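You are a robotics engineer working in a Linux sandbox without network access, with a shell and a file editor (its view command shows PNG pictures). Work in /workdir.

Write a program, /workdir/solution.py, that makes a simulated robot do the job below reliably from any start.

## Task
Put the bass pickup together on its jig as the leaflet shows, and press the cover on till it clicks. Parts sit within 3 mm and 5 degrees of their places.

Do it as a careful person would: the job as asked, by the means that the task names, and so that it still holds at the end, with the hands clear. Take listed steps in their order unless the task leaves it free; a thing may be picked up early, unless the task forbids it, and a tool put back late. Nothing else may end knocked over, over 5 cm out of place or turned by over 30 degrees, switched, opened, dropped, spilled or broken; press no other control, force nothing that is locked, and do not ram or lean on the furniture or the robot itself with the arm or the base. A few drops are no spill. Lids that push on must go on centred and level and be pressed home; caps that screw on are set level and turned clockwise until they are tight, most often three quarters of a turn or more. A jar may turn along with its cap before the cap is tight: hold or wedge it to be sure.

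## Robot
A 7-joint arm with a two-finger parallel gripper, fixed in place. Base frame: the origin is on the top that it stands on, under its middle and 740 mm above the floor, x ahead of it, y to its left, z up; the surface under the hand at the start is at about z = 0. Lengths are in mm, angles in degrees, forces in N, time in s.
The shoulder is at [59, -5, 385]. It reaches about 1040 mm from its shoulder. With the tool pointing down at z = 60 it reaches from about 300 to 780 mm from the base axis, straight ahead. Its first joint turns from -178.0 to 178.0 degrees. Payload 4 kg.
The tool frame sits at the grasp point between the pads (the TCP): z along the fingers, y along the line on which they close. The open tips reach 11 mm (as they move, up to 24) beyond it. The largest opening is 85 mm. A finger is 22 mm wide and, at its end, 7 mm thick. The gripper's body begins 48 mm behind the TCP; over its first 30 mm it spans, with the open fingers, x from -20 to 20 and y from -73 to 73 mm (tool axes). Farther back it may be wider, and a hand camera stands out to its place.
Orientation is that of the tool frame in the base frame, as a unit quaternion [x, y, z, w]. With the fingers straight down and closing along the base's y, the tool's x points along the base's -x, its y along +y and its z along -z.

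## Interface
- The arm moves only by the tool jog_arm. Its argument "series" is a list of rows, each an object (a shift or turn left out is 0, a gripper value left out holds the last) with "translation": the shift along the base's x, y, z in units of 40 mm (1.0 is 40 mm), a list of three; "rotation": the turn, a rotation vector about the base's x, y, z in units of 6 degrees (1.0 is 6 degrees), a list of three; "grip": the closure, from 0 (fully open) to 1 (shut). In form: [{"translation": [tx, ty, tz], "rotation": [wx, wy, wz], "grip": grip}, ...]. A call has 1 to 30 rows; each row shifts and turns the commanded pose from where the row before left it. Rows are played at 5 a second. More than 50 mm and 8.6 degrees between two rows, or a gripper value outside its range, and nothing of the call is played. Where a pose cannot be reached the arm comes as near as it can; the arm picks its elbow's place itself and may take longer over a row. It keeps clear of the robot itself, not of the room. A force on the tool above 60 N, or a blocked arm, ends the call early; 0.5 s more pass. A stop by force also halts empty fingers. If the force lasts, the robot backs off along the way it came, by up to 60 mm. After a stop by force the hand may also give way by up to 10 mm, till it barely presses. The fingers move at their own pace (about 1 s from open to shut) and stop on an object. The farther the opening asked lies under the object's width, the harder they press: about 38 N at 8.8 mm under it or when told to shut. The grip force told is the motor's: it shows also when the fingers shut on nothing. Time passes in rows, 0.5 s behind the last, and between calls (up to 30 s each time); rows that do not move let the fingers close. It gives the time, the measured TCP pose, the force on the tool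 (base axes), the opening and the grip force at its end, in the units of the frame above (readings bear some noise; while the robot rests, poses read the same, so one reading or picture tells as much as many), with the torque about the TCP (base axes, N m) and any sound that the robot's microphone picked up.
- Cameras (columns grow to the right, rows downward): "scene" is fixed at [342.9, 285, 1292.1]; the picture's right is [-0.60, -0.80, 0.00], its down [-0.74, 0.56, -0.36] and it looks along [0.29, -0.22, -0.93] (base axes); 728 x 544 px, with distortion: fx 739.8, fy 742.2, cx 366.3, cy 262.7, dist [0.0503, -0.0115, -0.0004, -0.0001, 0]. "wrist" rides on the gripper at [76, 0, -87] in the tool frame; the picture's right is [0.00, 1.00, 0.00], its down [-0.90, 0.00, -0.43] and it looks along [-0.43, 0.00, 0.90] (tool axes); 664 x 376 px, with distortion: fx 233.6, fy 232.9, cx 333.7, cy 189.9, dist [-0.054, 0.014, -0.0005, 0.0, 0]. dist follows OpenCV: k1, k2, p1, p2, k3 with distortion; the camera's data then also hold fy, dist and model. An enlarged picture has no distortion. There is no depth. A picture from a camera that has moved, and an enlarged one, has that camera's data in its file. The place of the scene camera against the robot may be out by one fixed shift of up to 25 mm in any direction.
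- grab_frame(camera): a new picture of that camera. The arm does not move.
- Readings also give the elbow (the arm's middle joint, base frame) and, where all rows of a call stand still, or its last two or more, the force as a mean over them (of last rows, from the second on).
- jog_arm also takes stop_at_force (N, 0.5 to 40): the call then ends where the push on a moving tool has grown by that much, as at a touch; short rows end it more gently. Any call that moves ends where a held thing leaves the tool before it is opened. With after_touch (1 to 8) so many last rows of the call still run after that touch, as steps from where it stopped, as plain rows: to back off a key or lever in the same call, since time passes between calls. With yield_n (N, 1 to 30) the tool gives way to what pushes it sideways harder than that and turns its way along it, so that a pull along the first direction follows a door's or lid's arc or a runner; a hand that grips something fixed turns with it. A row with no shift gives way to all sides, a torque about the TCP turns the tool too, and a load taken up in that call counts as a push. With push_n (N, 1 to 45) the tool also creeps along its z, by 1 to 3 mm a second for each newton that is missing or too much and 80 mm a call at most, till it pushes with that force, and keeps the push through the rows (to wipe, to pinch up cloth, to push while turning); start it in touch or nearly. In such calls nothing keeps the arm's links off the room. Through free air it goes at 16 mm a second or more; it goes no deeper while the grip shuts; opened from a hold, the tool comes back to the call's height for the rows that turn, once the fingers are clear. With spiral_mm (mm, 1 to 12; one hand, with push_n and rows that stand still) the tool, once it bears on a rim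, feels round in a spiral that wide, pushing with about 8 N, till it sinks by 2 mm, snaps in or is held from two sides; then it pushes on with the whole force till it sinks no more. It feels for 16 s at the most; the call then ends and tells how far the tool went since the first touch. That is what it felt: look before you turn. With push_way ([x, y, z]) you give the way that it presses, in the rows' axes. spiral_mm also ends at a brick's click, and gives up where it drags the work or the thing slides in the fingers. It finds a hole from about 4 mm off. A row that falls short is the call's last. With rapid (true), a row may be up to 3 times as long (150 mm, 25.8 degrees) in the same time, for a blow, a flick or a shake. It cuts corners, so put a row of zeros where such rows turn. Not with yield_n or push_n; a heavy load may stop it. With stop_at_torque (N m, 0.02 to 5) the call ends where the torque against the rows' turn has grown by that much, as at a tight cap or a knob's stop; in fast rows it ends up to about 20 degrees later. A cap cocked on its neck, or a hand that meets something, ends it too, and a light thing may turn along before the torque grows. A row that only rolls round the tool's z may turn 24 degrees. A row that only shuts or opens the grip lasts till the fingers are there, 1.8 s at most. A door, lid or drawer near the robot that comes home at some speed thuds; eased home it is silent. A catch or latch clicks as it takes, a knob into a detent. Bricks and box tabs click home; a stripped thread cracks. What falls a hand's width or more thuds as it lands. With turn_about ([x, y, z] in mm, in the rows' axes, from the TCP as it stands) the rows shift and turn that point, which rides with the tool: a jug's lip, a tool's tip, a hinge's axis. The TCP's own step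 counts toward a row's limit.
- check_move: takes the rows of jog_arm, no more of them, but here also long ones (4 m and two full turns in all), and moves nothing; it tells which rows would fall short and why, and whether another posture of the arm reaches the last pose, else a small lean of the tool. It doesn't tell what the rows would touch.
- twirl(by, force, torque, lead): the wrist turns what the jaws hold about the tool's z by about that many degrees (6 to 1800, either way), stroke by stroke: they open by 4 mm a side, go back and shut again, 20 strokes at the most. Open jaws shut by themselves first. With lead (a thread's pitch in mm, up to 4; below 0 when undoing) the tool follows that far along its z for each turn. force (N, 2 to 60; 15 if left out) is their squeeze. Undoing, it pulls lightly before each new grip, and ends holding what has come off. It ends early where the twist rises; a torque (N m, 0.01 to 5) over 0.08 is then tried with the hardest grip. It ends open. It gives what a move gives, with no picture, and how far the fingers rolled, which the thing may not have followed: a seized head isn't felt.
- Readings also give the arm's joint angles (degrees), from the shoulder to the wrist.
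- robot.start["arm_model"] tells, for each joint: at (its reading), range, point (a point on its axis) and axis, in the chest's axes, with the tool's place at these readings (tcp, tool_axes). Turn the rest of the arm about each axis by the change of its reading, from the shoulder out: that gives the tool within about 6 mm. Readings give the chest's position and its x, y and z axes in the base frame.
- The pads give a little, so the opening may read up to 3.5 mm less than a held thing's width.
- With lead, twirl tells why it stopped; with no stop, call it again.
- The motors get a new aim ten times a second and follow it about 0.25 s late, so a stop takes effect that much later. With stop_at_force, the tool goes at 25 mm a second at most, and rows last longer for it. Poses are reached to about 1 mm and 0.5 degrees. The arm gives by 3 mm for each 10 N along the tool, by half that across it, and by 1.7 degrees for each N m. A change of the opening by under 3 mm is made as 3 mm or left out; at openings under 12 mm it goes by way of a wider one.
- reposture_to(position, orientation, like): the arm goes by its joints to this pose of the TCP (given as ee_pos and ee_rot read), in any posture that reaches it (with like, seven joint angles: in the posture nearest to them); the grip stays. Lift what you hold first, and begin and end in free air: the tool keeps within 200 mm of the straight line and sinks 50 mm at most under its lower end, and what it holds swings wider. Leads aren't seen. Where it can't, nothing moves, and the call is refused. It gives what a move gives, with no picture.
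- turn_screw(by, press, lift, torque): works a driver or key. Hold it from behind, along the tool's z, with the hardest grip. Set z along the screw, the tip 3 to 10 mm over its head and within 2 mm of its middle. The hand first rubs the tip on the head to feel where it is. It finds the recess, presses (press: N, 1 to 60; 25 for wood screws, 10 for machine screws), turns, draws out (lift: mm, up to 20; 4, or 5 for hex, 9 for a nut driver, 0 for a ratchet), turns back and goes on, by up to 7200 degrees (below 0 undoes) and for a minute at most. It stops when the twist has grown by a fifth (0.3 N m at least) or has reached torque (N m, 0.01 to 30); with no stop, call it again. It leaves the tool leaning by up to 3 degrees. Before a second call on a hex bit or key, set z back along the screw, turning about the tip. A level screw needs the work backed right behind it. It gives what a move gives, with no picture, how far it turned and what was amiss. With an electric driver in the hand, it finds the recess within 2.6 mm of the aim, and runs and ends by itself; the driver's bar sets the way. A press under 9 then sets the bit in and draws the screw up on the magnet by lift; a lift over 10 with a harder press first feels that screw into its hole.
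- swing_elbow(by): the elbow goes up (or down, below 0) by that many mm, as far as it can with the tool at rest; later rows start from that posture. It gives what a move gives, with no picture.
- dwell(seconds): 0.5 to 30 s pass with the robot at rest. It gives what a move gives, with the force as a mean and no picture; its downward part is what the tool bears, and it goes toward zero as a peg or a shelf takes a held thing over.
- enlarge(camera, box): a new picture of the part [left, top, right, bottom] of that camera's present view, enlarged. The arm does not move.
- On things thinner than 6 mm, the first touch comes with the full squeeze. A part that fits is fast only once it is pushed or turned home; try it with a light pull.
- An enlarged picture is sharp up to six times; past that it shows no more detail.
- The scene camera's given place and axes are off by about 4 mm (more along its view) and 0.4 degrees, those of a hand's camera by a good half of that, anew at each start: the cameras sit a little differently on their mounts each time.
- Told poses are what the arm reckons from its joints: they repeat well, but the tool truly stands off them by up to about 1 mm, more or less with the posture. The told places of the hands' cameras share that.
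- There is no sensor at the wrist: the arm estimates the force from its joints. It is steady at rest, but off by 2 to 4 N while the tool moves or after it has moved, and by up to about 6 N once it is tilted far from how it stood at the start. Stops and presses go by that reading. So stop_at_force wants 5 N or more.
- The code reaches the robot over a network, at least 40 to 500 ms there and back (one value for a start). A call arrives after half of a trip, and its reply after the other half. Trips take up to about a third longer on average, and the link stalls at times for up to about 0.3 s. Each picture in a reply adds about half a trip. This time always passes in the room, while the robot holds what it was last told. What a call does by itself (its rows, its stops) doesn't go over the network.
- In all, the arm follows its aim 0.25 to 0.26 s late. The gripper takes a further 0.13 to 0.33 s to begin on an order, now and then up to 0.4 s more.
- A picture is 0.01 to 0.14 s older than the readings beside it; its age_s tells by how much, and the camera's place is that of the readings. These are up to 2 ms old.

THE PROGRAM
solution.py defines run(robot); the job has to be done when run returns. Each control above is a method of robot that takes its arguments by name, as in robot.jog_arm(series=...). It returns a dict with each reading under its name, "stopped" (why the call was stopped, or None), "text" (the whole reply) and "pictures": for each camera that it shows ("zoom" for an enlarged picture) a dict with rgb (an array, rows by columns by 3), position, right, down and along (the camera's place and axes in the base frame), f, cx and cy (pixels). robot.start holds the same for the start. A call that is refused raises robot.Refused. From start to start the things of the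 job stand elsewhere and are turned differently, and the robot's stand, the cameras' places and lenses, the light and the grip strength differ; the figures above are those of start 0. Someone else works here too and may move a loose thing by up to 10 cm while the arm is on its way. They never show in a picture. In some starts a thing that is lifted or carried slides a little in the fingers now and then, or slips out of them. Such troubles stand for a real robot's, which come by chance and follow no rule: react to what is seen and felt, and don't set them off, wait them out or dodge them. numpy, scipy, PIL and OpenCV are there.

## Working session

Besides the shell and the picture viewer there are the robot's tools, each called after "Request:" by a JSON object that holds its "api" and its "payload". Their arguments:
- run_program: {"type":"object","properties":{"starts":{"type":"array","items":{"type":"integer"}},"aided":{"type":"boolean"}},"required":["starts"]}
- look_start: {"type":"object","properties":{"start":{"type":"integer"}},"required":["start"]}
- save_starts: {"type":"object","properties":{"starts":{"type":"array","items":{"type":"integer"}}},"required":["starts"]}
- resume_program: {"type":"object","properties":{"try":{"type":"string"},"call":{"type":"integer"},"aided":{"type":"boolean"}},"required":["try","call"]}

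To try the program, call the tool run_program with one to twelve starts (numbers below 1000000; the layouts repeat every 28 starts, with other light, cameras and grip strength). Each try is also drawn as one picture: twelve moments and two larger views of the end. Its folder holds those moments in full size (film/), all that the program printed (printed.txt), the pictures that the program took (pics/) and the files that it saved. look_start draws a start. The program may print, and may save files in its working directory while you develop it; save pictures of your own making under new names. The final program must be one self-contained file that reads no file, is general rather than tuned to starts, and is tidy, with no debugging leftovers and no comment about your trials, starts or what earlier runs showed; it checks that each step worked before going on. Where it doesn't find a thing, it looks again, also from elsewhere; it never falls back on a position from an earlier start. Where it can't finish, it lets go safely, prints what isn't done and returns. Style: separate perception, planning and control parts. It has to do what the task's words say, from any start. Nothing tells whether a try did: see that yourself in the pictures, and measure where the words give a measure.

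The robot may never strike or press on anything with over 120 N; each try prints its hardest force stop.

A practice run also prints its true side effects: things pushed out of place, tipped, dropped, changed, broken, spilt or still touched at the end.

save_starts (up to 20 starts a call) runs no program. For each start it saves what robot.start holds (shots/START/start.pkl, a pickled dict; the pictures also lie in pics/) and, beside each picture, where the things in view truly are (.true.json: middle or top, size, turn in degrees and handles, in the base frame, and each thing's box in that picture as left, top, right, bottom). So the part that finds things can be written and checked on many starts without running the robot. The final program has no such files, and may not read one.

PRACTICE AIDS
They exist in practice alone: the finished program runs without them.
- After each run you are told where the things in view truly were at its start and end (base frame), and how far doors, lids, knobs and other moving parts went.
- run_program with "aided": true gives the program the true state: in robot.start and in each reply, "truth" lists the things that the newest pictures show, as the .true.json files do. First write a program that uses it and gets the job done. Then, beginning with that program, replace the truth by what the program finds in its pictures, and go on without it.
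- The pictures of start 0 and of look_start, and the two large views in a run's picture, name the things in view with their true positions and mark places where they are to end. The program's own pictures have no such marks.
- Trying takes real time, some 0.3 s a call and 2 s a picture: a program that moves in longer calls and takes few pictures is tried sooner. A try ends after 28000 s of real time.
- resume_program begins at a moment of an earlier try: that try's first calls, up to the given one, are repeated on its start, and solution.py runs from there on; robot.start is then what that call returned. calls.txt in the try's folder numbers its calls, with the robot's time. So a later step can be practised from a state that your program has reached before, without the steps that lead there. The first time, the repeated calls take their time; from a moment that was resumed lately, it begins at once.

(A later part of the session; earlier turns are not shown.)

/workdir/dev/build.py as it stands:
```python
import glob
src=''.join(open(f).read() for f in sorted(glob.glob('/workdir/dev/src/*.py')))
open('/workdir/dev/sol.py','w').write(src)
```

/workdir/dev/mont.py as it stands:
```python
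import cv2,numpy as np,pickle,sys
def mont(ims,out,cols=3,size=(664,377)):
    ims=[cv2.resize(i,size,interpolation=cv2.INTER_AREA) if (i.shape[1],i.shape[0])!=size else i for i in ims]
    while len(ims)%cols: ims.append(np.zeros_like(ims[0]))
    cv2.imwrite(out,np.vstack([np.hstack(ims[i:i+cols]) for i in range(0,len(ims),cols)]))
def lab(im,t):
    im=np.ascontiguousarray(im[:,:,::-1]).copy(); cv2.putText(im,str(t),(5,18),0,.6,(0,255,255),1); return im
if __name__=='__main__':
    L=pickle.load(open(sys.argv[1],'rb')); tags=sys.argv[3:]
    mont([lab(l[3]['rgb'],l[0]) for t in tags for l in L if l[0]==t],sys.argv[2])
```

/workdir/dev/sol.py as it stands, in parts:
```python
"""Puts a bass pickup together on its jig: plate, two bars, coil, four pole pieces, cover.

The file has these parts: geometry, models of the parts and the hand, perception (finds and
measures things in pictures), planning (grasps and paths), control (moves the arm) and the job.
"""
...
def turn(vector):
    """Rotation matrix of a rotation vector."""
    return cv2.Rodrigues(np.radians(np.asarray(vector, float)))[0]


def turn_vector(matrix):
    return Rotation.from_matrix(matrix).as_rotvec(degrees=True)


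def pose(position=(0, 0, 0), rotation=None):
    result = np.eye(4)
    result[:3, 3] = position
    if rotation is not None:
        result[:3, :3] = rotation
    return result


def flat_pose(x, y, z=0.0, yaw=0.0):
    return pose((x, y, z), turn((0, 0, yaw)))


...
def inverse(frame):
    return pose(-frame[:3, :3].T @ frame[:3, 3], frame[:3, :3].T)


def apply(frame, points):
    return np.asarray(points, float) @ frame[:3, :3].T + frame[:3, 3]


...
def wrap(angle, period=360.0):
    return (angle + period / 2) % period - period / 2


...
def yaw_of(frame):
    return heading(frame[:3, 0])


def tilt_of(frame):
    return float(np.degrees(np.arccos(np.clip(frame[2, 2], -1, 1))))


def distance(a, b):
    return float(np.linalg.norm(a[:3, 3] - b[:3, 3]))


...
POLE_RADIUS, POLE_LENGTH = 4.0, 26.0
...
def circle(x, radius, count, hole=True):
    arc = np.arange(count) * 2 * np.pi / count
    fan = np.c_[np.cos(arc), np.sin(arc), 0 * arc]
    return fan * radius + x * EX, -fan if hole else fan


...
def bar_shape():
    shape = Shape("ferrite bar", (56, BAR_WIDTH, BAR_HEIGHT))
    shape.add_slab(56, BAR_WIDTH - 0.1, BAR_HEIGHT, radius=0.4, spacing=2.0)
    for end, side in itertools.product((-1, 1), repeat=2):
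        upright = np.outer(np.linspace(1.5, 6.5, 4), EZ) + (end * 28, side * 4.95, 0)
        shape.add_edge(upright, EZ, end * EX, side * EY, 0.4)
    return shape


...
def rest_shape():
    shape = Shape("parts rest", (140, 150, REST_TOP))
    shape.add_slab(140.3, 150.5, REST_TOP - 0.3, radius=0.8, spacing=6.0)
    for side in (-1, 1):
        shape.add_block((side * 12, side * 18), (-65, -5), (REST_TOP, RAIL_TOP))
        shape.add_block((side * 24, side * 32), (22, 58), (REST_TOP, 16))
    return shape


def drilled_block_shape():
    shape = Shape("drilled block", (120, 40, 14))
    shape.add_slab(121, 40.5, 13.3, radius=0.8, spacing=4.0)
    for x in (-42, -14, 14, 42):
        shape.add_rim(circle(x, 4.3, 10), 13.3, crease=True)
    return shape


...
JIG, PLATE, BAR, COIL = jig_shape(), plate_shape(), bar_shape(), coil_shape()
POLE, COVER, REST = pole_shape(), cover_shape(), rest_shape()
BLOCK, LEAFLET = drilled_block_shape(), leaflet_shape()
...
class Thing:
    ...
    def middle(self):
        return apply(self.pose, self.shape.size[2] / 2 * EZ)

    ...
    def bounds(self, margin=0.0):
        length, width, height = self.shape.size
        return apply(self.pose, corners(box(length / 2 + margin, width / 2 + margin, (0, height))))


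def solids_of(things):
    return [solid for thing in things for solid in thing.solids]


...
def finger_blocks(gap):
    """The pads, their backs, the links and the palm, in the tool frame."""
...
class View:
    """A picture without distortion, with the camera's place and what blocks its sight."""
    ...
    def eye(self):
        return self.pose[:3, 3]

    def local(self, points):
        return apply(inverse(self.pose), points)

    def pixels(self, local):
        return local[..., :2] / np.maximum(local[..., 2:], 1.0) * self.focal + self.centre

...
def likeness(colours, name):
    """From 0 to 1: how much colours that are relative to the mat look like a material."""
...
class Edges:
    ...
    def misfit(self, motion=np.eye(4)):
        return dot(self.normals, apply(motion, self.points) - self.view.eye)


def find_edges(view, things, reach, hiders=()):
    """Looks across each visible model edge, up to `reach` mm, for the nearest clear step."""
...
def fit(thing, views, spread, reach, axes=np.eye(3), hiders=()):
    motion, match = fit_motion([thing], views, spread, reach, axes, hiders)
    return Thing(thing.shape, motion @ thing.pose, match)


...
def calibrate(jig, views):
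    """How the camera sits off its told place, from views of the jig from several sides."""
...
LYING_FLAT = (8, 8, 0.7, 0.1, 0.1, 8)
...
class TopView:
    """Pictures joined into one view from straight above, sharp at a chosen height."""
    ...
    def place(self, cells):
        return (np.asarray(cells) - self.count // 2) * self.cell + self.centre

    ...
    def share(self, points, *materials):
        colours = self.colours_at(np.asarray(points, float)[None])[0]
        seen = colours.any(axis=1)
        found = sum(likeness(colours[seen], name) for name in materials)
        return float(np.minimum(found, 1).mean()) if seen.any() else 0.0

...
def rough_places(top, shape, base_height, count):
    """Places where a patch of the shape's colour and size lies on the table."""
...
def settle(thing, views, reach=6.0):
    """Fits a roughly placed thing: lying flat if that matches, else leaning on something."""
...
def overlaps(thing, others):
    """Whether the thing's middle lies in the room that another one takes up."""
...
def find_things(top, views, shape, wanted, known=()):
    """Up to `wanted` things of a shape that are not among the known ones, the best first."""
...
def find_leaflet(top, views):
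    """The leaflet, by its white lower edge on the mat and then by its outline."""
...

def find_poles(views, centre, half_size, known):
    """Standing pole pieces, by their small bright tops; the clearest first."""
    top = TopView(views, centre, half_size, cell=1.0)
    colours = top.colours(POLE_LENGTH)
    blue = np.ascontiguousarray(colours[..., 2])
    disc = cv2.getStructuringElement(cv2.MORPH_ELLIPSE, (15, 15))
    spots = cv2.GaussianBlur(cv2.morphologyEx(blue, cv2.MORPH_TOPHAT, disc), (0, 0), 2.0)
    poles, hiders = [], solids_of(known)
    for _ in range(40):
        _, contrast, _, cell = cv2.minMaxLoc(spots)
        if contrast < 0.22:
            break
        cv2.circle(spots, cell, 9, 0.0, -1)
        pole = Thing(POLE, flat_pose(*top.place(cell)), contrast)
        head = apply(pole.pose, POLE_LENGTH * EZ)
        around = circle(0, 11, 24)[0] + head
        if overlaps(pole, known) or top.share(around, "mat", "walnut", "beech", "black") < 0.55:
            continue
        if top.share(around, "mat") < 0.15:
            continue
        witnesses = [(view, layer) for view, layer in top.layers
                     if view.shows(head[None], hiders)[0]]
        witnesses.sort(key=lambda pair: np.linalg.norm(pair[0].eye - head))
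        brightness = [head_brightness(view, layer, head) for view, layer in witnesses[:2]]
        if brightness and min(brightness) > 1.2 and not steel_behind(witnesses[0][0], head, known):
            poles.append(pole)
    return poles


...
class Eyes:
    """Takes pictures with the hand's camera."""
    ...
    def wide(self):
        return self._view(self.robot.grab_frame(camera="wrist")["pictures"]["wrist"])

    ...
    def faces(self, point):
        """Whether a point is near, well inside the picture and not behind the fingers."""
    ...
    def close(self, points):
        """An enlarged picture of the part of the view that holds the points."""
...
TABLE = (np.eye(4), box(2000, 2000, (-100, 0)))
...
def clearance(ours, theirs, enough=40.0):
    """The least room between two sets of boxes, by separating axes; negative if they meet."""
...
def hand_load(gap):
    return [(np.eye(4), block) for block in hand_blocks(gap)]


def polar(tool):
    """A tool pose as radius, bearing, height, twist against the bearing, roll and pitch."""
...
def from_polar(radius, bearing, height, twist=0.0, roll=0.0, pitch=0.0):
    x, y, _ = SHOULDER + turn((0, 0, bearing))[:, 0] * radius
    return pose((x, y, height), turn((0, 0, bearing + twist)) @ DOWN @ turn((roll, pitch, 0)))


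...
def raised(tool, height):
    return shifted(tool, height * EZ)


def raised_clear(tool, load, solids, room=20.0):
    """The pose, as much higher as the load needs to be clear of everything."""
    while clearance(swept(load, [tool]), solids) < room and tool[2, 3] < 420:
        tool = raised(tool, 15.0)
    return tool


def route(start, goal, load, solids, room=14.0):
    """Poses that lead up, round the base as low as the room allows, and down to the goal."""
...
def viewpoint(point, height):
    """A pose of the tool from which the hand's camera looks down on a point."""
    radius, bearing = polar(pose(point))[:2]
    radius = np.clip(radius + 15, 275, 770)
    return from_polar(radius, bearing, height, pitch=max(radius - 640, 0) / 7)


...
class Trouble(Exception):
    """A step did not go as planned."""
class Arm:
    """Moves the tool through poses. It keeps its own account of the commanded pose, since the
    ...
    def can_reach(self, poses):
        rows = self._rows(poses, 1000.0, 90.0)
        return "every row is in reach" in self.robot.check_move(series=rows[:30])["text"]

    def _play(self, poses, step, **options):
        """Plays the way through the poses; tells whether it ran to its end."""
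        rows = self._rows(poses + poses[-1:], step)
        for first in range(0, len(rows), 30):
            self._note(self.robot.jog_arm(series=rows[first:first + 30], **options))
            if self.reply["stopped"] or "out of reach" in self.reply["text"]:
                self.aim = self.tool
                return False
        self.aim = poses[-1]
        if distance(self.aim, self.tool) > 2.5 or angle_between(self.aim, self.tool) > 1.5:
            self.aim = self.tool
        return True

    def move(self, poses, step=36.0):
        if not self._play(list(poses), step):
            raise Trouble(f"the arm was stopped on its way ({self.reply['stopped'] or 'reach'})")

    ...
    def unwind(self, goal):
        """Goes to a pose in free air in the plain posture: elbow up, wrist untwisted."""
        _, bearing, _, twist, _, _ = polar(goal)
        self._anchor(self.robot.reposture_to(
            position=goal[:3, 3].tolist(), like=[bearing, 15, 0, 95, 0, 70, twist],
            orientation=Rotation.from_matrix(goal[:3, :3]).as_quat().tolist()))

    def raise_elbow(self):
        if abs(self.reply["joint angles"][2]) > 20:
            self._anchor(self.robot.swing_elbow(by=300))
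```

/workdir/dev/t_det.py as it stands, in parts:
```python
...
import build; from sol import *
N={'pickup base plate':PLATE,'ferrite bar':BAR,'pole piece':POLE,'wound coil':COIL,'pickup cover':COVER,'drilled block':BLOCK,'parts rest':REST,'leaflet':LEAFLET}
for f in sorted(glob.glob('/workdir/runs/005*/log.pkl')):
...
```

View /workdir/v/a.png

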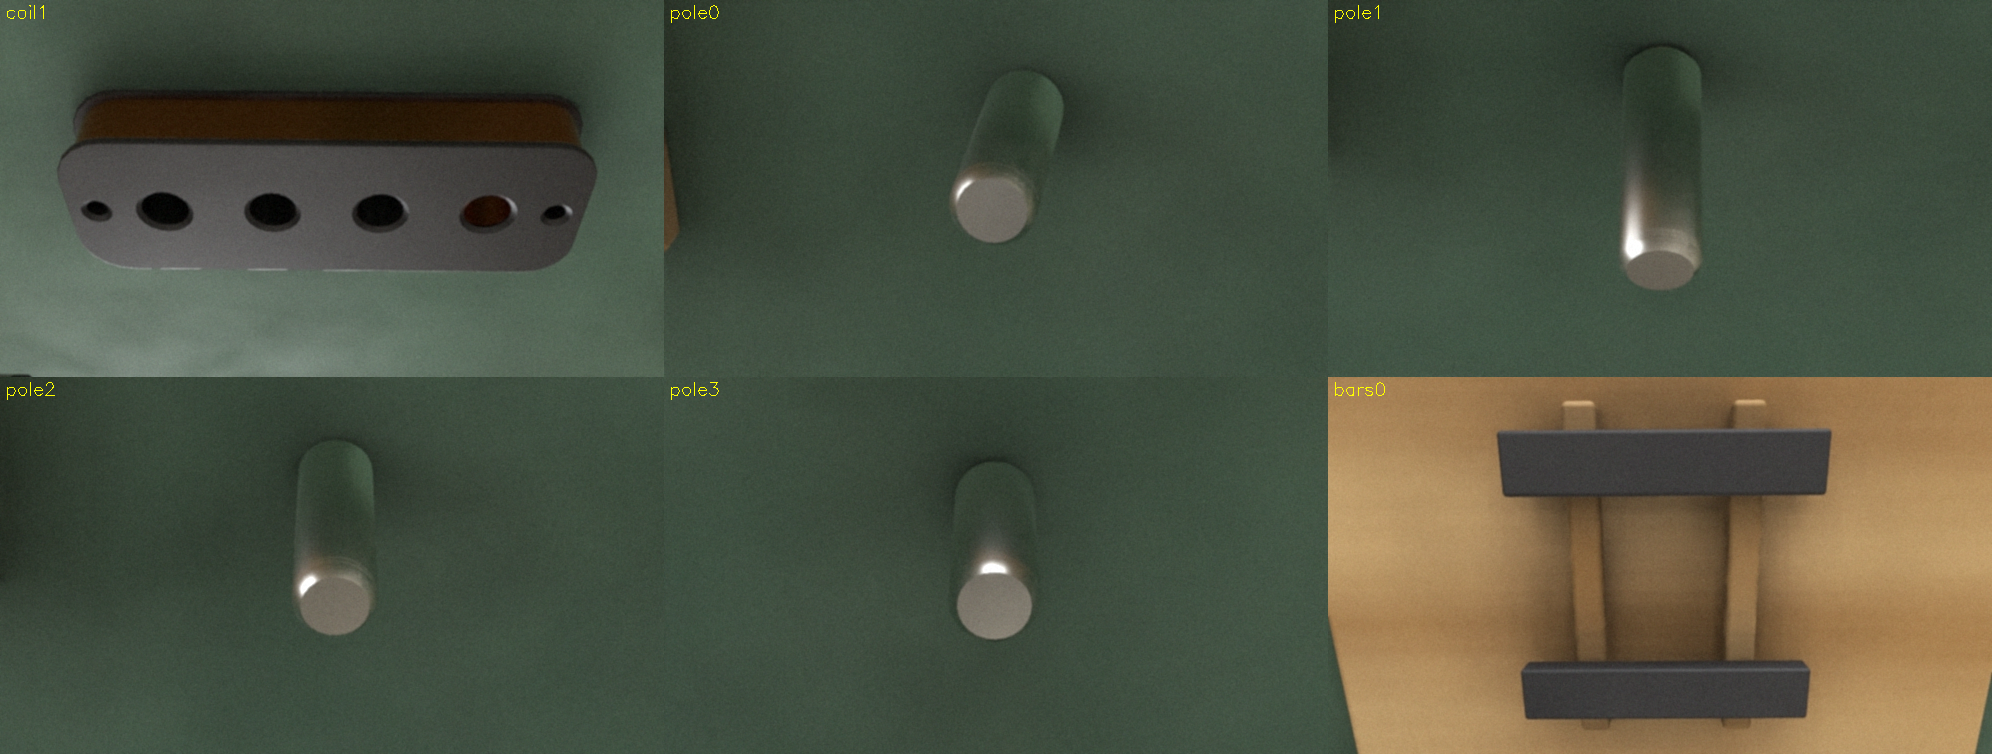

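```bash
cd /workdir; python3 - <<'E'
import re
p='dev/src/35_detect.py'; s=open(p).read()
i=s.index('def find_poles(')
s=s[:i]+'''def bright_spots(views, centre, half_size, known):
    """Places where the small bright top of a pole piece may be, the clearest first."""
    top = TopView(views, centre, half_size, cell=1.0)
    colours = top.colours(POLE_LENGTH)
    steel = np.log(np.maximum(colours[..., 0] * colours[..., 2], 0.3)) / 2
    disc = cv2.getStructuringElement(cv2.MORPH_ELLIPSE, (15, 15))
    spots = cv2.GaussianBlur(cv2.morphologyEx(steel, cv2.MORPH_TOPHAT, disc), (0, 0), 2.0)
    poles = []
    for _ in range(150):
        _, contrast, _, cell = cv2.minMaxLoc(spots)
        if contrast < 0.15:
            break
        cv2.circle(spots, cell, 9, 0.0, -1)
        pole = Thing(POLE, flat_pose(*top.place(cell)))
        ground = top.share(apply(pole.pose, circle(0, 13, 24)[0]), "mat")
        if ground > 0.2 and clearance(pole.solids, solids_of(known)) > -2:
            poles.append(Thing(POLE, pole.pose, contrast * (0.5 + ground)))
    return sorted(poles, key=lambda pole: -pole.match)
'''
open(p,'w').write(s)
E
cat > dev/src/70_bench.py <<'E'


# ======================================================================================
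# The job: what lies where
# ======================================================================================

PARTS = {PLATE: 1, COIL: 1, COVER: 1, BAR: 2, POLE: 4}
HIGH = 390.0
STANDING = (4, 4, 0.4, 0.1, 0.1, 0.1)


class Bench:
    """Keeps track of the things on the table, and takes the hand among them."""

    def __init__(self, arm, eyes):
        self.arm, self.eyes = arm, eyes
        self.built = []      # the jig and what has been put on it, in order
        self.fixtures = []   # the leaflet and the holders
        self.loose = []      # parts still to be fetched

    @property
    def jig(self):
        return self.built[0]

    @property
    def things(self):
        return self.built + self.fixtures + self.loose

    def solids(self, without=None):
        return solids_of(thing for thing in self.things if thing is not without) + [TABLE]

    def go(self, goal, carried=()):
        load = hand_load(self.arm.gap) + list(carried)
        self.arm.raise_elbow()
        self.arm.move(route(self.arm.aim, goal, load, self.solids()))

    def go_over(self, goal):
        self.go(raised_clear(goal, hand_load(self.arm.gap), self.solids()))

    def explore(self):
        self.arm.move([raised(self.arm.aim, max(HIGH - self.arm.aim[2, 3], 0))])
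        bearing = polar(self.arm.aim)[1]
        self.arm.unwind(from_polar(450, bearing, HIGH))
        self._find_jig(0.6 * bearing)
        self._find_leaflet()
        self._calibrate()
        self.survey()

    def _find_jig(self, bearing):
        for radius, swing in itertools.product((480, 600), (0, -45, 45, -90, 90)):
            self.go(from_polar(radius, bearing + swing, HIGH, pitch=10))
            view = self.eyes.wide()
            self.built = find_things(TopView([view], view.eye, 560, cell=3.0), [view], JIG, 1)
            if self.built:
                return
        raise Trouble("the jig was not found")

    def _find_leaflet(self):
        radius, bearing = polar(self.jig.pose)[:2]
        views = []
        for shift in (-40, 60, -160):
            self.go(from_polar(min(radius + shift, 620), bearing, HIGH, pitch=10))
            views.append(self.eyes.wide())
            self.fixtures = find_leaflet(TopView(views, self.jig.middle, 520, cell=3.0), views)
            if self.fixtures:
                return
        raise Trouble("the leaflet was not found, so the arm can't keep clear of it")

    def _calibrate(self):
        radius, bearing = polar(self.jig.pose)[:2]
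        views = []
        for twist, pitch, roll in ((0, 0, 0), (-65, 22, 0), (0, -18, 0), (65, 22, 0), (0, 30, 0)):
            self.go_over(from_polar(radius, bearing, 85, twist, roll, pitch))
            views.append(self.eyes.close(self.jig.bounds(22)))
        self.eyes.correction, jig = calibrate(fit(self.jig, views[:1], LYING_FLAT, 8.0), views)
        self.built = [jig]

    def missing(self, shape):
        return PARTS[shape] - sum(thing.shape is shape for thing in self.things)

    def survey(self):
        """Looks over the whole work area, and again from its sides while a part is missing."""
        bearing = polar(self.jig.pose)[1]
        self.loose, views = [], []
        for swing in (0, -22, 22):
            stations = [viewpoint(from_polar(radius, bearing + swing, 0)[:3, 3], 230)
                        for radius in (260, 410, 560, 710)]
            if distance(self.arm.aim, stations[0]) > distance(self.arm.aim, stations[-1]):
                stations.reverse()
            for station in stations:
                self.go_over(station)
                views.append(self.eyes.wide())
            self._find_parts(views, from_polar(540, bearing, 0)[:3, 3])
            if not any(self.missing(shape) for shape in PARTS):
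                return

    def _find_parts(self, views, centre):
        top = TopView(views, centre, 440)
        for shape in (REST, BLOCK):
            if not any(thing.shape is shape for thing in self.fixtures):
                self.fixtures += find_things(top, views, shape, 1, self.things)
        for shape in (PLATE, COIL, COVER, BAR):
            if self.missing(shape):
                self.loose += find_things(top, views, shape, self.missing(shape), self.things)
        for spot in bright_spots(views, centre, 420, self.things)[:10]:
            if self.missing(POLE) and not overlaps(spot, self.things):
                if not self.eyes.faces(spot.middle):
                    self.go_over(viewpoint(spot.middle, 170))
                pole = fit(spot, [self.eyes.close(spot.bounds(12))], STANDING, 4.0)
                if pole.match > 0.4:
                    self.loose.append(pole)
E
cat > dev/wrap.py <<'E'
"""Development wrapper: records all calls, logs fits and errors against the truth."""
import sys,pickle,time,traceback,os
sys.path.insert(0,'/workdir/dev')
import numpy as np, sol
from sol import *
np.set_printoptions(suppress=True,precision=2,linewidth=220)
N={'pickup base plate':PLATE,'ferrite bar':BAR,'pole piece':POLE,'wound coil':COIL,'pickup cover':COVER,'drilled block':BLOCK,'parts rest':REST,'leaflet':LEAFLET}
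class Rec:
    def __init__(s,robot):
        s.r=robot; s.start=robot.start; s.Refused=robot.Refused; s.calls=[]; s.truth=robot.start.get('truth'); s.f=open('log.txt','w'); s.clock=0
    def __getattr__(s,name):
        def call(**k):
            try: r=getattr(s.r,name)(**k)
            except s.Refused as e:
                s.calls.append((name,k,e.args)); s.log('REFUSED',name,e); raise
            s.calls.append((name,k,r)); s.clock=r.get('clock',s.clock)
            if r.get('truth'): s.truth=r['truth']
            t=r.get('text','')
            if name not in('check_move',) and (r.get('stopped') or 'out of reach' in t or any(w in t.lower() for w in('click','thud','crack','sound'))): s.log('EVENT',name,{a:b for a,b in k.items() if a!='series'},'|',r.get('stopped'),'|',t[:420].replace('\n',' '))
            return r
        return call
    def log(s,*a): print('%3d %5.0f'%(len(s.calls),s.clock),*a,file=s.f,flush=True)
    def save(s): pickle.dump((s.start,s.calls),open('rec.pkl','wb'))
def desc(t,truth=None):
    o='%s %s yaw %.1f tilt %.1f m%.2f'%(t.shape.name,t.pose[:3,3].round(1),yaw_of(t.pose),tilt_of(t.pose),t.match)
    c=[k for k in truth or [] if N.get(k['name']) is t.shape and t.shape is not LEAFLET]
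    if c:
        k=min(c,key=lambda k:np.linalg.norm(t.middle[:2]-k['centre'][:2]))
        o+=' | err %s y%.1f t%d foot %s'%((t.middle-k['centre']).round(1),wrap(yaw_of(t.pose)-k['yaw'],180),k['tilt'],k['foot_top_z'])
    return o
def trace(rec,owner,name,fmt):
    f=getattr(owner,name)
    f=getattr(f,'orig',f)
    def g(*a,**k):
        try: r=f(*a,**k)
        except Trouble as e:
            rec.log(name,'TROUBLE',e); raise
        m=fmt(r,*a,**k)
        if m: rec.log(name,m)
        return r
    g.orig=f
    setattr(owner,name,g)
E
cat > solution.py <<'E'
import sys; sys.path.insert(0,'/workdir/dev')
from wrap import *
def run(robot):
    rec=Rec(robot)
    trace(rec,sol,'fit',lambda r,t,*a,**k: desc(r) if t.shape is POLE else None)
    try:
        arm=Arm(rec); eyes=Eyes(rec,arm); b=Bench(arm,eyes)
        b.explore()
        T={(t['name'],tuple(t['centre'])):t for c in rec.calls for t in c[2].get('truth',[])}.values()
        rec.log('corr',eyes.correction[:3,3],turn_vector(eyes.correction[:3,:3]))
        for t in b.things: rec.log(desc(t,T))
    except Exception: rec.log(traceback.format_exc())
    rec.save()
E
python3 dev/build.py
```

```text
(no output)
```

Request:
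{"api": "run_program", "payload": {"starts": [4,13], "aided": true}}

```text
start 4: the program ran to its end; ended at 106 s after 54 calls; force stops 0; side effects: none; picture: runs/006_start4/film.png
truly, at the start (base frame, mm): pickup base plate middle [411.0, 466.0, 9.0], turned -49.0 degrees; ferrite bar middle [584.0, 615.0, 18.0], turned -134.0 degrees; ferrite bar middle [555.0, 643.0, 18.0], turned -134.0 degrees; pole piece middle [505.0, 531.0, 13.0], turned -147.0 degrees; pole piece middle [323.0, 118.0, 13.0], turned 125.0 degrees; pole piece middle [227.0, 290.0, 13.0], turned -138.0 degrees; pole piece middle [319.0, 179.0, 13.0], turned 142.0 degrees; wound coil middle [354.0, 255.0, 7.0], turned 10.0 degrees; pickup cover middle [460.0, 197.0, 12.0], turned 9.0 degrees; drilled block middle [311.0, 346.0, 7.0], turned -135.0 degrees
truly, at the end (base frame, mm): pickup base plate middle [411.0, 466.0, 9.0], turned -49.0 degrees; ferrite bar middle [584.0, 615.0, 18.0], turned -134.0 degrees; ferrite bar middle [555.0, 643.0, 18.0], turned -134.0 degrees; pole piece middle [505.0, 531.0, 13.0], turned -147.0 degrees; pole piece middle [323.0, 118.0, 13.0], turned 125.0 degrees; pole piece middle [227.0, 290.0, 13.0], turned -138.0 degrees; pole piece middle [319.0, 179.0, 13.0], turned 142.0 degrees; wound coil middle [354.0, 255.0, 7.0], turned 10.0 degrees; pickup cover middle [460.0, 197.0, 12.0], turned 9.0 degrees; drilled block middle [311.0, 346.0, 7.0], turned -135.0 degrees; black pickup middle [233.0, -85.0, 13.0], turned -133.0 degrees; leaflet middle [668.0, 135.0, 133.0], turned -140.0 degrees; cream pickup middle [173.0, -138.0, 13.0], turned -140.0 degrees; stop tailpiece middle [325.0, -191.0, 8.0], turned -139.0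 degrees

start 13: the program ran to its end; ended at 103 s after 53 calls; force stops 0; side effects: none; picture: runs/006_start13/film.png
truly, at the start (base frame, mm): pickup base plate middle [644.0, -196.0, 21.0], turned -94.0 degrees; ferrite bar middle [710.0, -142.0, 18.0], turned 130.0 degrees; ferrite bar middle [741.0, -116.0, 18.0], turned 130.0 degrees; pole piece middle [455.0, 121.0, 13.0], turned -16.0 degrees; pole piece middle [563.0, 22.0, 13.0], turned -62.0 degrees; pole piece middle [368.0, 311.0, 13.0], turned -143.0 degrees; pole piece middle [582.0, -39.0, 13.0], turned 145.0 degrees; wound coil middle [595.0, 110.0, 7.0], turned 46.0 degrees; pickup cover middle [653.0, 37.0, 12.0], turned -154.0 degrees; leaflet middle [366.0, -250.0, 133.0], turned 141.0 degrees; parts rest middle [699.0, -152.0, 8.0], turned 130.0 degrees
truly, at the end (base frame, mm): pickup base plate middle [644.0, -196.0, 21.0], turned -94.0 degrees; ferrite bar middle [710.0, -142.0, 18.0], turned 130.0 degrees; ferrite bar middle [741.0, -116.0, 18.0], turned 130.0 degrees; pole piece middle [455.0, 121.0, 13.0], turned -16.0 degrees; pole piece middle [563.0, 22.0, 13.0], turned -62.0 degrees; pole piece middle [368.0, 311.0, 13.0], turned -143.0 degrees; pole piece middle [582.0, -39.0, 13.0], turned 145.0 degrees; wound coil middle [595.0, 110.0, 7.0], turned 46.0 degrees; pickup cover middle [653.0, 37.0, 12.0], turned -154.0 degrees; drilled block middle [488.0, 184.0, 7.0], turned 135.0 degrees; leaflet middle [366.0, -250.0, 133.0], turned 141.0 degrees; black pickup middle [56.0, 262.0, 13.0], turned 137.0 degrees
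```

```bash
cd /workdir; cat runs/006*/log.txt
```

```text
 11    27 EVENT swing_elbow {'by': 300} | None | clock: 26.9 ee_pos: [500.8, -58.2, 85.2] ee_rot: [0.791, -0.581, 0.153, 0.114] wrist_force: [-0.5, -1.1, -0.8] wrist_torque: [-0.04, -0.16, -0.02] finger_gap: 85.0 finger_force: 0.0 joint angles: [17.0, 47.8, 14.0, 114.4, 37.9, 18.7, -116.3] elbow: [360.9, 86.0, 666.0] out of reach, approached as far as the arm can: row 1 chest position: [0.1, -0.1, 384.7] chest axes: [[1.0, 0.0, 0.0], [0.0, 1.0, 0.0], [0.0, 0.0, 1.0
 14    33 EVENT swing_elbow {'by': 300} | None | clock: 32.7 ee_pos: [500.7, -58.3, 85.2] ee_rot: [0.986, -0.065, -0.154, -0.01] wrist_force: [0.8, 0.2, -0.4] wrist_torque: [-0.02, 0.08, 0.09] finger_gap: 85.0 finger_force: 0.1 joint angles: [-9.6, 55.1, -3.4, 86.6, 3.3, 56.2, -2.5] elbow: [398.9, -62.9, 626.2] out of reach, approached as far as the arm can: row 1 chest position: [0.1, -0.1, 384.7] chest axes: [[1.0, 0.0, 0.0], [0.0, 1.0, 0.0], [0.0, 0.0, 1.0]]
 17    40 EVENT swing_elbow {'by': 300} | None | clock: 39.5 ee_pos: [500.8, -58.5, 85.4] ee_rot: [0.86, 0.473, 0.168, -0.092] wrist_force: [-0.8, -2.1, 0.3] wrist_torque: [0.42, -0.12, -0.12] finger_gap: 85.0 finger_force: 0.1 joint angles: [-33.6, 48.9, -15.8, 113.7, -34.5, 17.8, 114.0] elbow: [319.9, -180.2, 662.9] out of reach, approached as far as the arm can: row 1 chest position: [0.1, -0.1, 384.7] chest axes: [[1.0, 0.0, 0.0], [0.0, 1.0, 0.0], [0.0, 0.0, 1.
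 20    46 EVENT swing_elbow {'by': 300} | None | clock: 46.0 ee_pos: [500.1, -58.3, 85.0] ee_rot: [0.965, -0.062, 0.256, 0.017] wrist_force: [0.5, -0.1, 0.7] wrist_torque: [0.04, 0.13, 0.13] finger_gap: 85.0 finger_force: 0.0 joint angles: [-17.4, 49.0, -12.8, 135.7, -13.5, -34.6, 17.3] elbow: [360.0, -99.8, 662.1] out of reach, approached as far as the arm can: row 1 chest position: [0.1, -0.1, 384.7] chest axes: [[1.0, 0.0, 0.0], [0.0, 1.0, 0.0], [0.0, 0.0, 1.0]]
 23    50 EVENT swing_elbow {'by': 300} | None | clock: 50.3 ee_pos: [333.8, -36.5, 230.1] ee_rot: [0.998, -0.066, 0.003, -0.001] wrist_force: [0.9, -0.4, -1.6] wrist_torque: [0.15, 0.2, 0.02] finger_gap: 85.0 finger_force: 0.1 joint angles: [9.7, 12.7, 20.9, 132.4, -7.9, 35.6, 9.5] elbow: [155.1, 10.0, 795.1] out of reach, approached as far as the arm can: row 1 chest position: [0.1, -0.1, 384.7] chest axes: [[1.0, 0.0, 0.0], [0.0, 1.0, 0.0], [0.0, 0.0, 1.0]]
 31    68 fit pole piece [583.  -38.9   0. ] yaw 0.0 tilt 0.0 m0.85
 33    71 fit pole piece [456.2 121.3   0. ] yaw -0.0 tilt 0.0 m0.87
 34    71 fit pole piece [369.7 312.3   0. ] yaw 0.0 tilt 0.0 m0.87
 35    71 fit pole piece [564.1  22.3   0. ] yaw 0.0 tilt 0.0 m0.87
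 38    76 EVENT swing_elbow {'by': 300} | None | clock: 76.1 ee_pos: [298.8, -135.9, 260.2] ee_rot: [0.966, -0.258, -0.002, 0.001] wrist_force: [0.6, -1.5, 0.4] wrist_torque: [0.26, -0.04, 0.07] finger_gap: 85.0 finger_force: 0.1 joint angles: [-4.1, 8.7, 29.0, 129.6, -5.9, 43.1, 7.2] elbow: [125.9, -10.8, 799.8] out of reach, approached as far as the arm can: row 1 chest position: [0.1, -0.1, 384.7] chest axes: [[1.0, 0.0, 0.0], [0.0, 1.0, 0.0], [0.0, 0.0, 1.0]]
 41    80 EVENT swing_elbow {'by': 300} | None | clock: 80.3 ee_pos: [429.3, -210.4, 245.0] ee_rot: [0.967, -0.254, 0.001, 0.001] wrist_force: [0.1, 0.8, -0.1] wrist_torque: [-0.23, -0.07, -0.02] finger_gap: 85.0 finger_force: 0.1 joint angles: [-18.5, 26.8, 15.8, 105.1, -9.2, 49.3, 9.2] elbow: [238.9, -66.1, 760.1] out of reach, approached as far as the arm can: row 1 chest position: [0.1, -0.1, 384.7] chest axes: [[1.0, 0.0, 0.0], [0.0, 1.0, 0.0], [0.0, 0.0, 1.0]
 53   102 corr [-1.02 -0.06  2.44] [ 0.05  0.07 -0.08]
 53   102 jig [499.5 -59.3   0.9] yaw 135.0 tilt 0.0 m0.91
 53   102 leaflet [ 427.1 -175.4    1.2] yaw 141.1 tilt 63.0 m0.85
 53   102 parts rest [ 700.8 -151.     0.1] yaw 130.3 tilt 0.0 m0.92 | err [ 1.8  1.  -3.9] y0.3 t0 foot [0.0, 16.0]
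 53   102 drilled block [490.4 185.8   0.4] yaw 135.0 tilt 0.0 m0.89 | err [2.4 1.8 0.4] y0.0 t0 foot [0.0, 14.0]
 53   102 coil [597.9 110.9   0.4] yaw 46.4 tilt 0.0 m0.88 | err [2.9 0.9 0.2] y0.4 t0 foot [0.0, 14.0]
 53   102 cover [655.5  37.8   0.5] yaw 25.5 tilt 0.0 m0.98 | err [2.5 0.8 0.7] y-0.5 t0 foot [0.0, 24.0]
 53   102 ferrite bar [ 711.9 -141.5   14.1] yaw 129.9 tilt 0.0 m0.82 | err [1.9 0.5 0.1] y-0.1 t0 foot [14.0, 22.0]
 53   102 ferrite bar [ 742.4 -115.7   14. ] yaw 130.2 tilt 0.0 m0.82 | err [ 1.4  0.3 -0. ] y0.2 t0 foot [14.0, 22.0]
 53   102 pole piece [583.  -38.9   0. ] yaw 0.0 tilt 0.0 m0.85 | err [1.  0.1 0. ] y35.0 t0 foot [0.0, 26.0]
 53   102 pole piece [456.2 121.3   0. ] yaw -0.0 tilt 0.0 m0.87 | err [1.2 0.3 0. ] y16.0 t0 foot [0.0, 26.0]
 53   102 pole piece [369.7 312.3   0. ] yaw 0.0 tilt 0.0 m0.87 | err [1.7 1.3 0. ] y-37.0 t0 foot [0.0, 26.0]
 53   102 pole piece [564.1  22.3   0. ] yaw 0.0 tilt 0.0 m0.87 | err [1.1 0.3 0. ] y62.0 t0 foot [0.0, 26.0]
 11    25 EVENT swing_elbow {'by': 300} | None | clock: 25.0 ee_pos: [549.3, 361.4, 85.1] ee_rot: [0.95, -0.244, 0.186, 0.05] wrist_force: [-0.5, 1.1, -0.5] wrist_torque: [-0.1, -0.04, -0.11] finger_gap: 85.2 finger_force: 0.0 joint angles: [57.7, 59.6, 19.8, 79.7, 7.6, 37.6, -82.8] elbow: [259.1, 305.1, 596.2] out of reach, approached as far as the arm can: row 1 chest position: [-0.1, -0.3, 384.9] chest axes: [[1.0, 0.0, 0.0], [0.0, 1.0, 0.0], [0.0, 0.0, 1.0]]
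 16    35 EVENT swing_elbow {'by': 300} | None | clock: 34.7 ee_pos: [549.2, 361.7, 85.2] ee_rot: [0.622, 0.759, 0.121, -0.148] wrist_force: [-0.2, 0.4, -1.3] wrist_torque: [0.08, -0.06, -0.04] finger_gap: 85.2 finger_force: 0.0 joint angles: [16.4, 60.1, -17.4, 79.1, -10.5, 37.3, 84.9] elbow: [411.0, 97.1, 596.0] out of reach, approached as far as the arm can: row 1 chest position: [-0.1, -0.3, 384.9] chest axes: [[1.0, 0.0, 0.0], [0.0, 1.0, 0.0], [0.0, 0.0, 1.0]]
 21    43 EVENT swing_elbow {'by': 300} | None | clock: 43.0 ee_pos: [647.4, 424.8, 230.1] ee_rot: [0.945, 0.309, 0.099, -0.036] wrist_force: [-1.4, 0.2, -0.9] wrist_torque: [0.03, -0.23, -0.01] finger_gap: 85.2 finger_force: 0.2 joint angles: [44.5, 58.6, 25.9, 47.4, -25.4, 65.9, 12.0] elbow: [322.0, 248.1, 602.1] out of reach, approached as far as the arm can: row 1 chest position: [-0.1, -0.3, 384.9] chest axes: [[1.0, 0.0, 0.0], [0.0, 1.0, 0.0], [0.0, 0.0, 1.0]
 24    47 EVENT swing_elbow {'by': 300} | None | clock: 47.1 ee_pos: [525.8, 337.3, 230.2] ee_rot: [0.952, 0.307, 0.002, 0.002] wrist_force: [-0.4, 0.7, -0.3] wrist_torque: [-0.11, -0.05, -0.09] finger_gap: 85.2 finger_force: 0.1 joint angles: [44.2, 44.9, 15.8, 73.3, -12.1, 63.3, 8.4] elbow: [277.9, 204.2, 682.0] out of reach, approached as far as the arm can: row 1 chest position: [-0.1, -0.3, 384.9] chest axes: [[1.0, 0.0, 0.0], [0.0, 1.0, 0.0], [0.0, 0.0, 1.0]]
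 29    53 fit pole piece [321.7 118.5   0. ] yaw -0.0 tilt 0.0 m0.66
 31    64 fit pole piece [503.7 531.3  -0. ] yaw -0.0 tilt 0.0 m0.68
 33    69 fit pole piece [226.  289.2  -0. ] yaw -0.0 tilt 0.0 m0.75
 35    74 fit pole piece [858.9 470.6  -0. ] yaw 0.0 tilt 0.0 m0.08
 36    74 fit pole piece [866.1 463.4  -0. ] yaw -0.0 tilt 0.0 m0.08
 37    74 fit pole piece [873.3 456.2  -0. ] yaw 0.0 tilt 0.0 m0.05
 38    74 fit pole piece [855.9 475.5  -0. ] yaw -0.0 tilt 0.0 m0.13
 39    74 fit pole piece [880.1 449.5   0. ] yaw -0.0 tilt 0.0 m0.17
 40    74 fit pole piece [844.8 484.7  -0. ] yaw 0.0 tilt 0.0 m0.07
 43    85 fit pole piece [174.3 -75.1   0. ] yaw 0.0 tilt 0.0 m0.00
 44    87 EVENT swing_elbow {'by': 300} | None | clock: 86.6 ee_pos: [289.6, -152.0, 171.0] ee_rot: [0.958, -0.287, -0.001, 0.0] wrist_force: [0.0, 1.0, 0.1] wrist_torque: [-0.17, 0.07, -0.07] finger_gap: 85.2 finger_force: 0.1 joint angles: [-27.6, 22.5, 7.8, 136.3, -8.2, 21.7, 9.2] elbow: [201.2, -80.0, 773.1] out of reach, approached as far as the arm can: row 1 chest position: [-0.1, -0.3, 384.9] chest axes: [[1.0, 0.0, 0.0], [0.0, 1.0, 0.0], [0.0, 0.0, 1.0]]
 54   106 fit pole piece [317.9 178.9   0. ] yaw -0.0 tilt 0.0 m0.83
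 54   106 corr [ 1.34  0.16 -5.94] [-0.17  0.23  0.08]
 54   106 jig [553.6 357.7  -0.4] yaw 45.1 tilt 0.0 m1.00
 54   106 leaflet [599.8 213.3   1. ] yaw -139.5 tilt 63.0 m0.92
 54   106 parts rest [591.3 607.   -0.5] yaw -134.2 tilt 0.0 m0.78 | err [-2.7  2.  -4.5] y-0.2 t0 foot [0.0, 16.0]
 54   106 drilled block [308.9 347.3  -0. ] yaw 45.2 tilt 0.0 m0.61 | err [-2.1  1.3 -0. ] y0.2 t0 foot [0.0, 14.0]
 54   106 base plate [409.  466.6  -0.3] yaw 131.1 tilt 0.0 m0.95 | err [-2.   0.6 -6.3] y0.1 t0 foot [0.0, 17.0]
 54   106 coil [352.5 256.6  -0.3] yaw 10.9 tilt 0.0 m0.60 | err [-1.5  1.6 -0.5] y0.9 t0 foot [0.0, 14.0]
 54   106 cover [458.4 198.    0.1] yaw 9.1 tilt 0.0 m0.91 | err [-1.6  1.   0.4] y0.1 t0 foot [0.0, 24.0]
 54   106 ferrite bar [553.7 643.5  13.9] yaw 45.9 tilt 0.0 m1.00 | err [-1.3  0.5 -0.1] y-0.1 t0 foot [14.0, 22.0]
 54   106 ferrite bar [582.5 615.5  14. ] yaw 46.4 tilt 0.0 m0.85 | err [-1.5  0.5 -0. ] y0.4 t0 foot [14.0, 22.0]
 54   106 pole piece [321.7 118.5   0. ] yaw -0.0 tilt 0.0 m0.66 | err [-1.3  0.5  0. ] y55.0 t0 foot [0.0, 26.0]
 54   106 pole piece [503.7 531.3  -0. ] yaw -0.0 tilt 0.0 m0.68 | err [-1.3  0.3 -0. ] y-33.0 t0 foot [0.0, 26.0]
 54   106 pole piece [226.  289.2  -0. ] yaw -0.0 tilt 0.0 m0.75 | err [-1.  -0.8 -0. ] y-42.0 t0 foot [0.0, 26.0]
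 54   106 pole piece [317.9 178.9   0. ] yaw -0.0 tilt 0.0 m0.83 | err [-1.1 -0.1  0. ] y38.0 t0 foot [0.0, 26.0]
```

```bash
cd /workdir; sed -i "s/if name not in('check_move',)/if name not in('check_move','swing_elbow')/" dev/wrap.py; cat > dev/rp.py <<'E'
import sys,pickle,glob,time; sys.path.insert(0,'/workdir/dev')
import build
from wrap import *
from mont import mont,lab
def load(run):
    d=glob.glob(f'/workdir/runs/{run}*')[0]
    st,calls=pickle.load(open(d+'/rec.pkl','rb'))
    corr=np.eye(4)
    for l in open(d+'/log.txt'):
        if ' corr ' in l:
            v=[float(x) for x in l.split('corr')[1].replace('[',' ').replace(']',' ').split()[:6]]; corr=pose(v[:3],turn(v[3:]))
    mount=inverse(pose(st['ee_pos'],Rotation.from_quat(st['ee_rot']).as_matrix()))@View(st['pictures']['wrist']).told
    V={};gap=85.2
    for i,(n,k,r) in enumerate(calls,1):
        if not isinstance(r,dict): continue
        gap=r.get('finger_gap',gap)
        if n in('grab_frame','enlarge'):
            v=View(list(r['pictures'].values())[0],corr); v.tool=v.told@inverse(mount); v.gap=gap
            v.hiders=[(v.tool,b) for b in finger_blocks(gap)]; v.kind=n; v.truth=r.get('truth'); V[i]=v
    T=list({(t['name'],tuple(t['centre'])):t for c in calls if isinstance(c[2],dict) for t in c[2].get('truth',[])}.values())
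    return V,T,calls
def draw(v,things,hiders=(),text='',scale=1):
    im=cv2.resize(np.clip(v.rgb,0,255).astype(np.uint8),None,fx=scale,fy=scale,interpolation=cv2.INTER_CUBIC)
    for t in things:
        e=find_edges(v,[t],0.7,list(hiders)+solids_of(o for o in things if o is not t))
        if not e: continue
        good=e.found&(np.abs(e.misfit())<0.22+0.55*e.grain)
        for p,g in zip((v.pixels(v.local(e.points))+.5)*scale-.5,good): cv2.circle(im,(int(p[0]*16),int(p[1]*16)),14,(0,255,0) if g else (255,0,255),-1,cv2.LINE_AA,4)
    return lab(im,text)
E
python3 - <<'E'
import sys; sys.path.insert(0,'/workdir/dev')
from rp import *
V,T,calls=load('006_start13')
W=[v for i,v in V.items() if v.kind=='grab_frame'][2:6]
top=TopView(W,[600,-50],440)
length,width,height=PLATE.size
for b in (0,14):
  for t in rough_places(top,PLATE,b,3): print(b,desc(t,T)); print('   ',desc(settle(t,W),T))
c=top.colours(6)
cv2.imwrite('v/a.png',np.hstack([np.clip(c*[60,90,70],0,255)[...,::-1],np.dstack([likeness(c,'brass')*255]*3)]))
L=pickle.load(open('/workdir/runs/004_start5/log.pkl','rb'))
mont([lab(np.clip((l[3]['rgb']/255.)**.6*255,0,255).astype(np.uint8),l[0]) for l in L if l[0].startswith('fing')],'v/b.png',cols=2)
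E
```

```text
0 base plate [ 644. -192.    0.] yaw 90.0 tilt 0.0 m0.63 | err [  0.   4. -18.] y4.0 t11 foot [0.0, 41.0]
    base plate [ 646.7 -189.5   14.2] yaw 87.0 tilt 5.4 m0.73 | err [ 2.7  6.3 -3.9] y1.0 t11 foot [0.0, 41.0]
0 base plate [ 646. -158.    0.] yaw 90.0 tilt 0.0 m0.38 | err [  2.  38. -18.] y4.0 t11 foot [0.0, 41.0]
    base plate [ 647.9 -154.    10.8] yaw 87.4 tilt 5.4 m0.44 | err [ 3.9 42.3 -7.2] y1.4 t11 foot [0.0, 41.0]
0 base plate [ 644. -236.    0.] yaw 90.0 tilt 0.0 m0.33 | err [  0. -40. -18.] y4.0 t11 foot [0.0, 41.0]
    base plate [ 645.1 -226.6   13.7] yaw 87.6 tilt 5.3 m0.39 | err [  1.2 -30.8  -4.3] y1.6 t11 foot [0.0, 41.0]
14 base plate [ 648. -184.   14.] yaw 90.0 tilt 0.0 m0.62 | err [ 4. 12. -4.] y4.0 t11 foot [0.0, 41.0]
    base plate [ 646.7 -186.2   14.2] yaw 87.9 tilt 0.0 m0.58 | err [ 2.7  9.8 -3.8] y1.9 t11 foot [0.0, 41.0]
14 base plate [ 648. -148.   14.] yaw 90.0 tilt 0.0 m0.36 | err [ 4. 48. -4.] y4.0 t11 foot [0.0, 41.0]
    base plate [ 648.6 -149.2   14.4] yaw 86.6 tilt 0.0 m0.41 | err [ 4.6 46.8 -3.6] y0.6 t11 foot [0.0, 41.0]
14 base plate [ 646. -218.   14.] yaw 90.0 tilt 0.0 m0.34 | err [  2. -22.  -4.] y4.0 t11 foot [0.0, 41.0]
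    base plate [ 644.9 -216.6    8.9] yaw 86.7 tilt 10.0 m0.54 | err [  0.9 -21.1  -9.2] y0.7 t11 foot [0.0, 41.0][ WARN:0@6.052] global loadsave.cpp:1063 imwrite_ Unsupported depth image for selected encoder is fallbacked to CV_8U.
```

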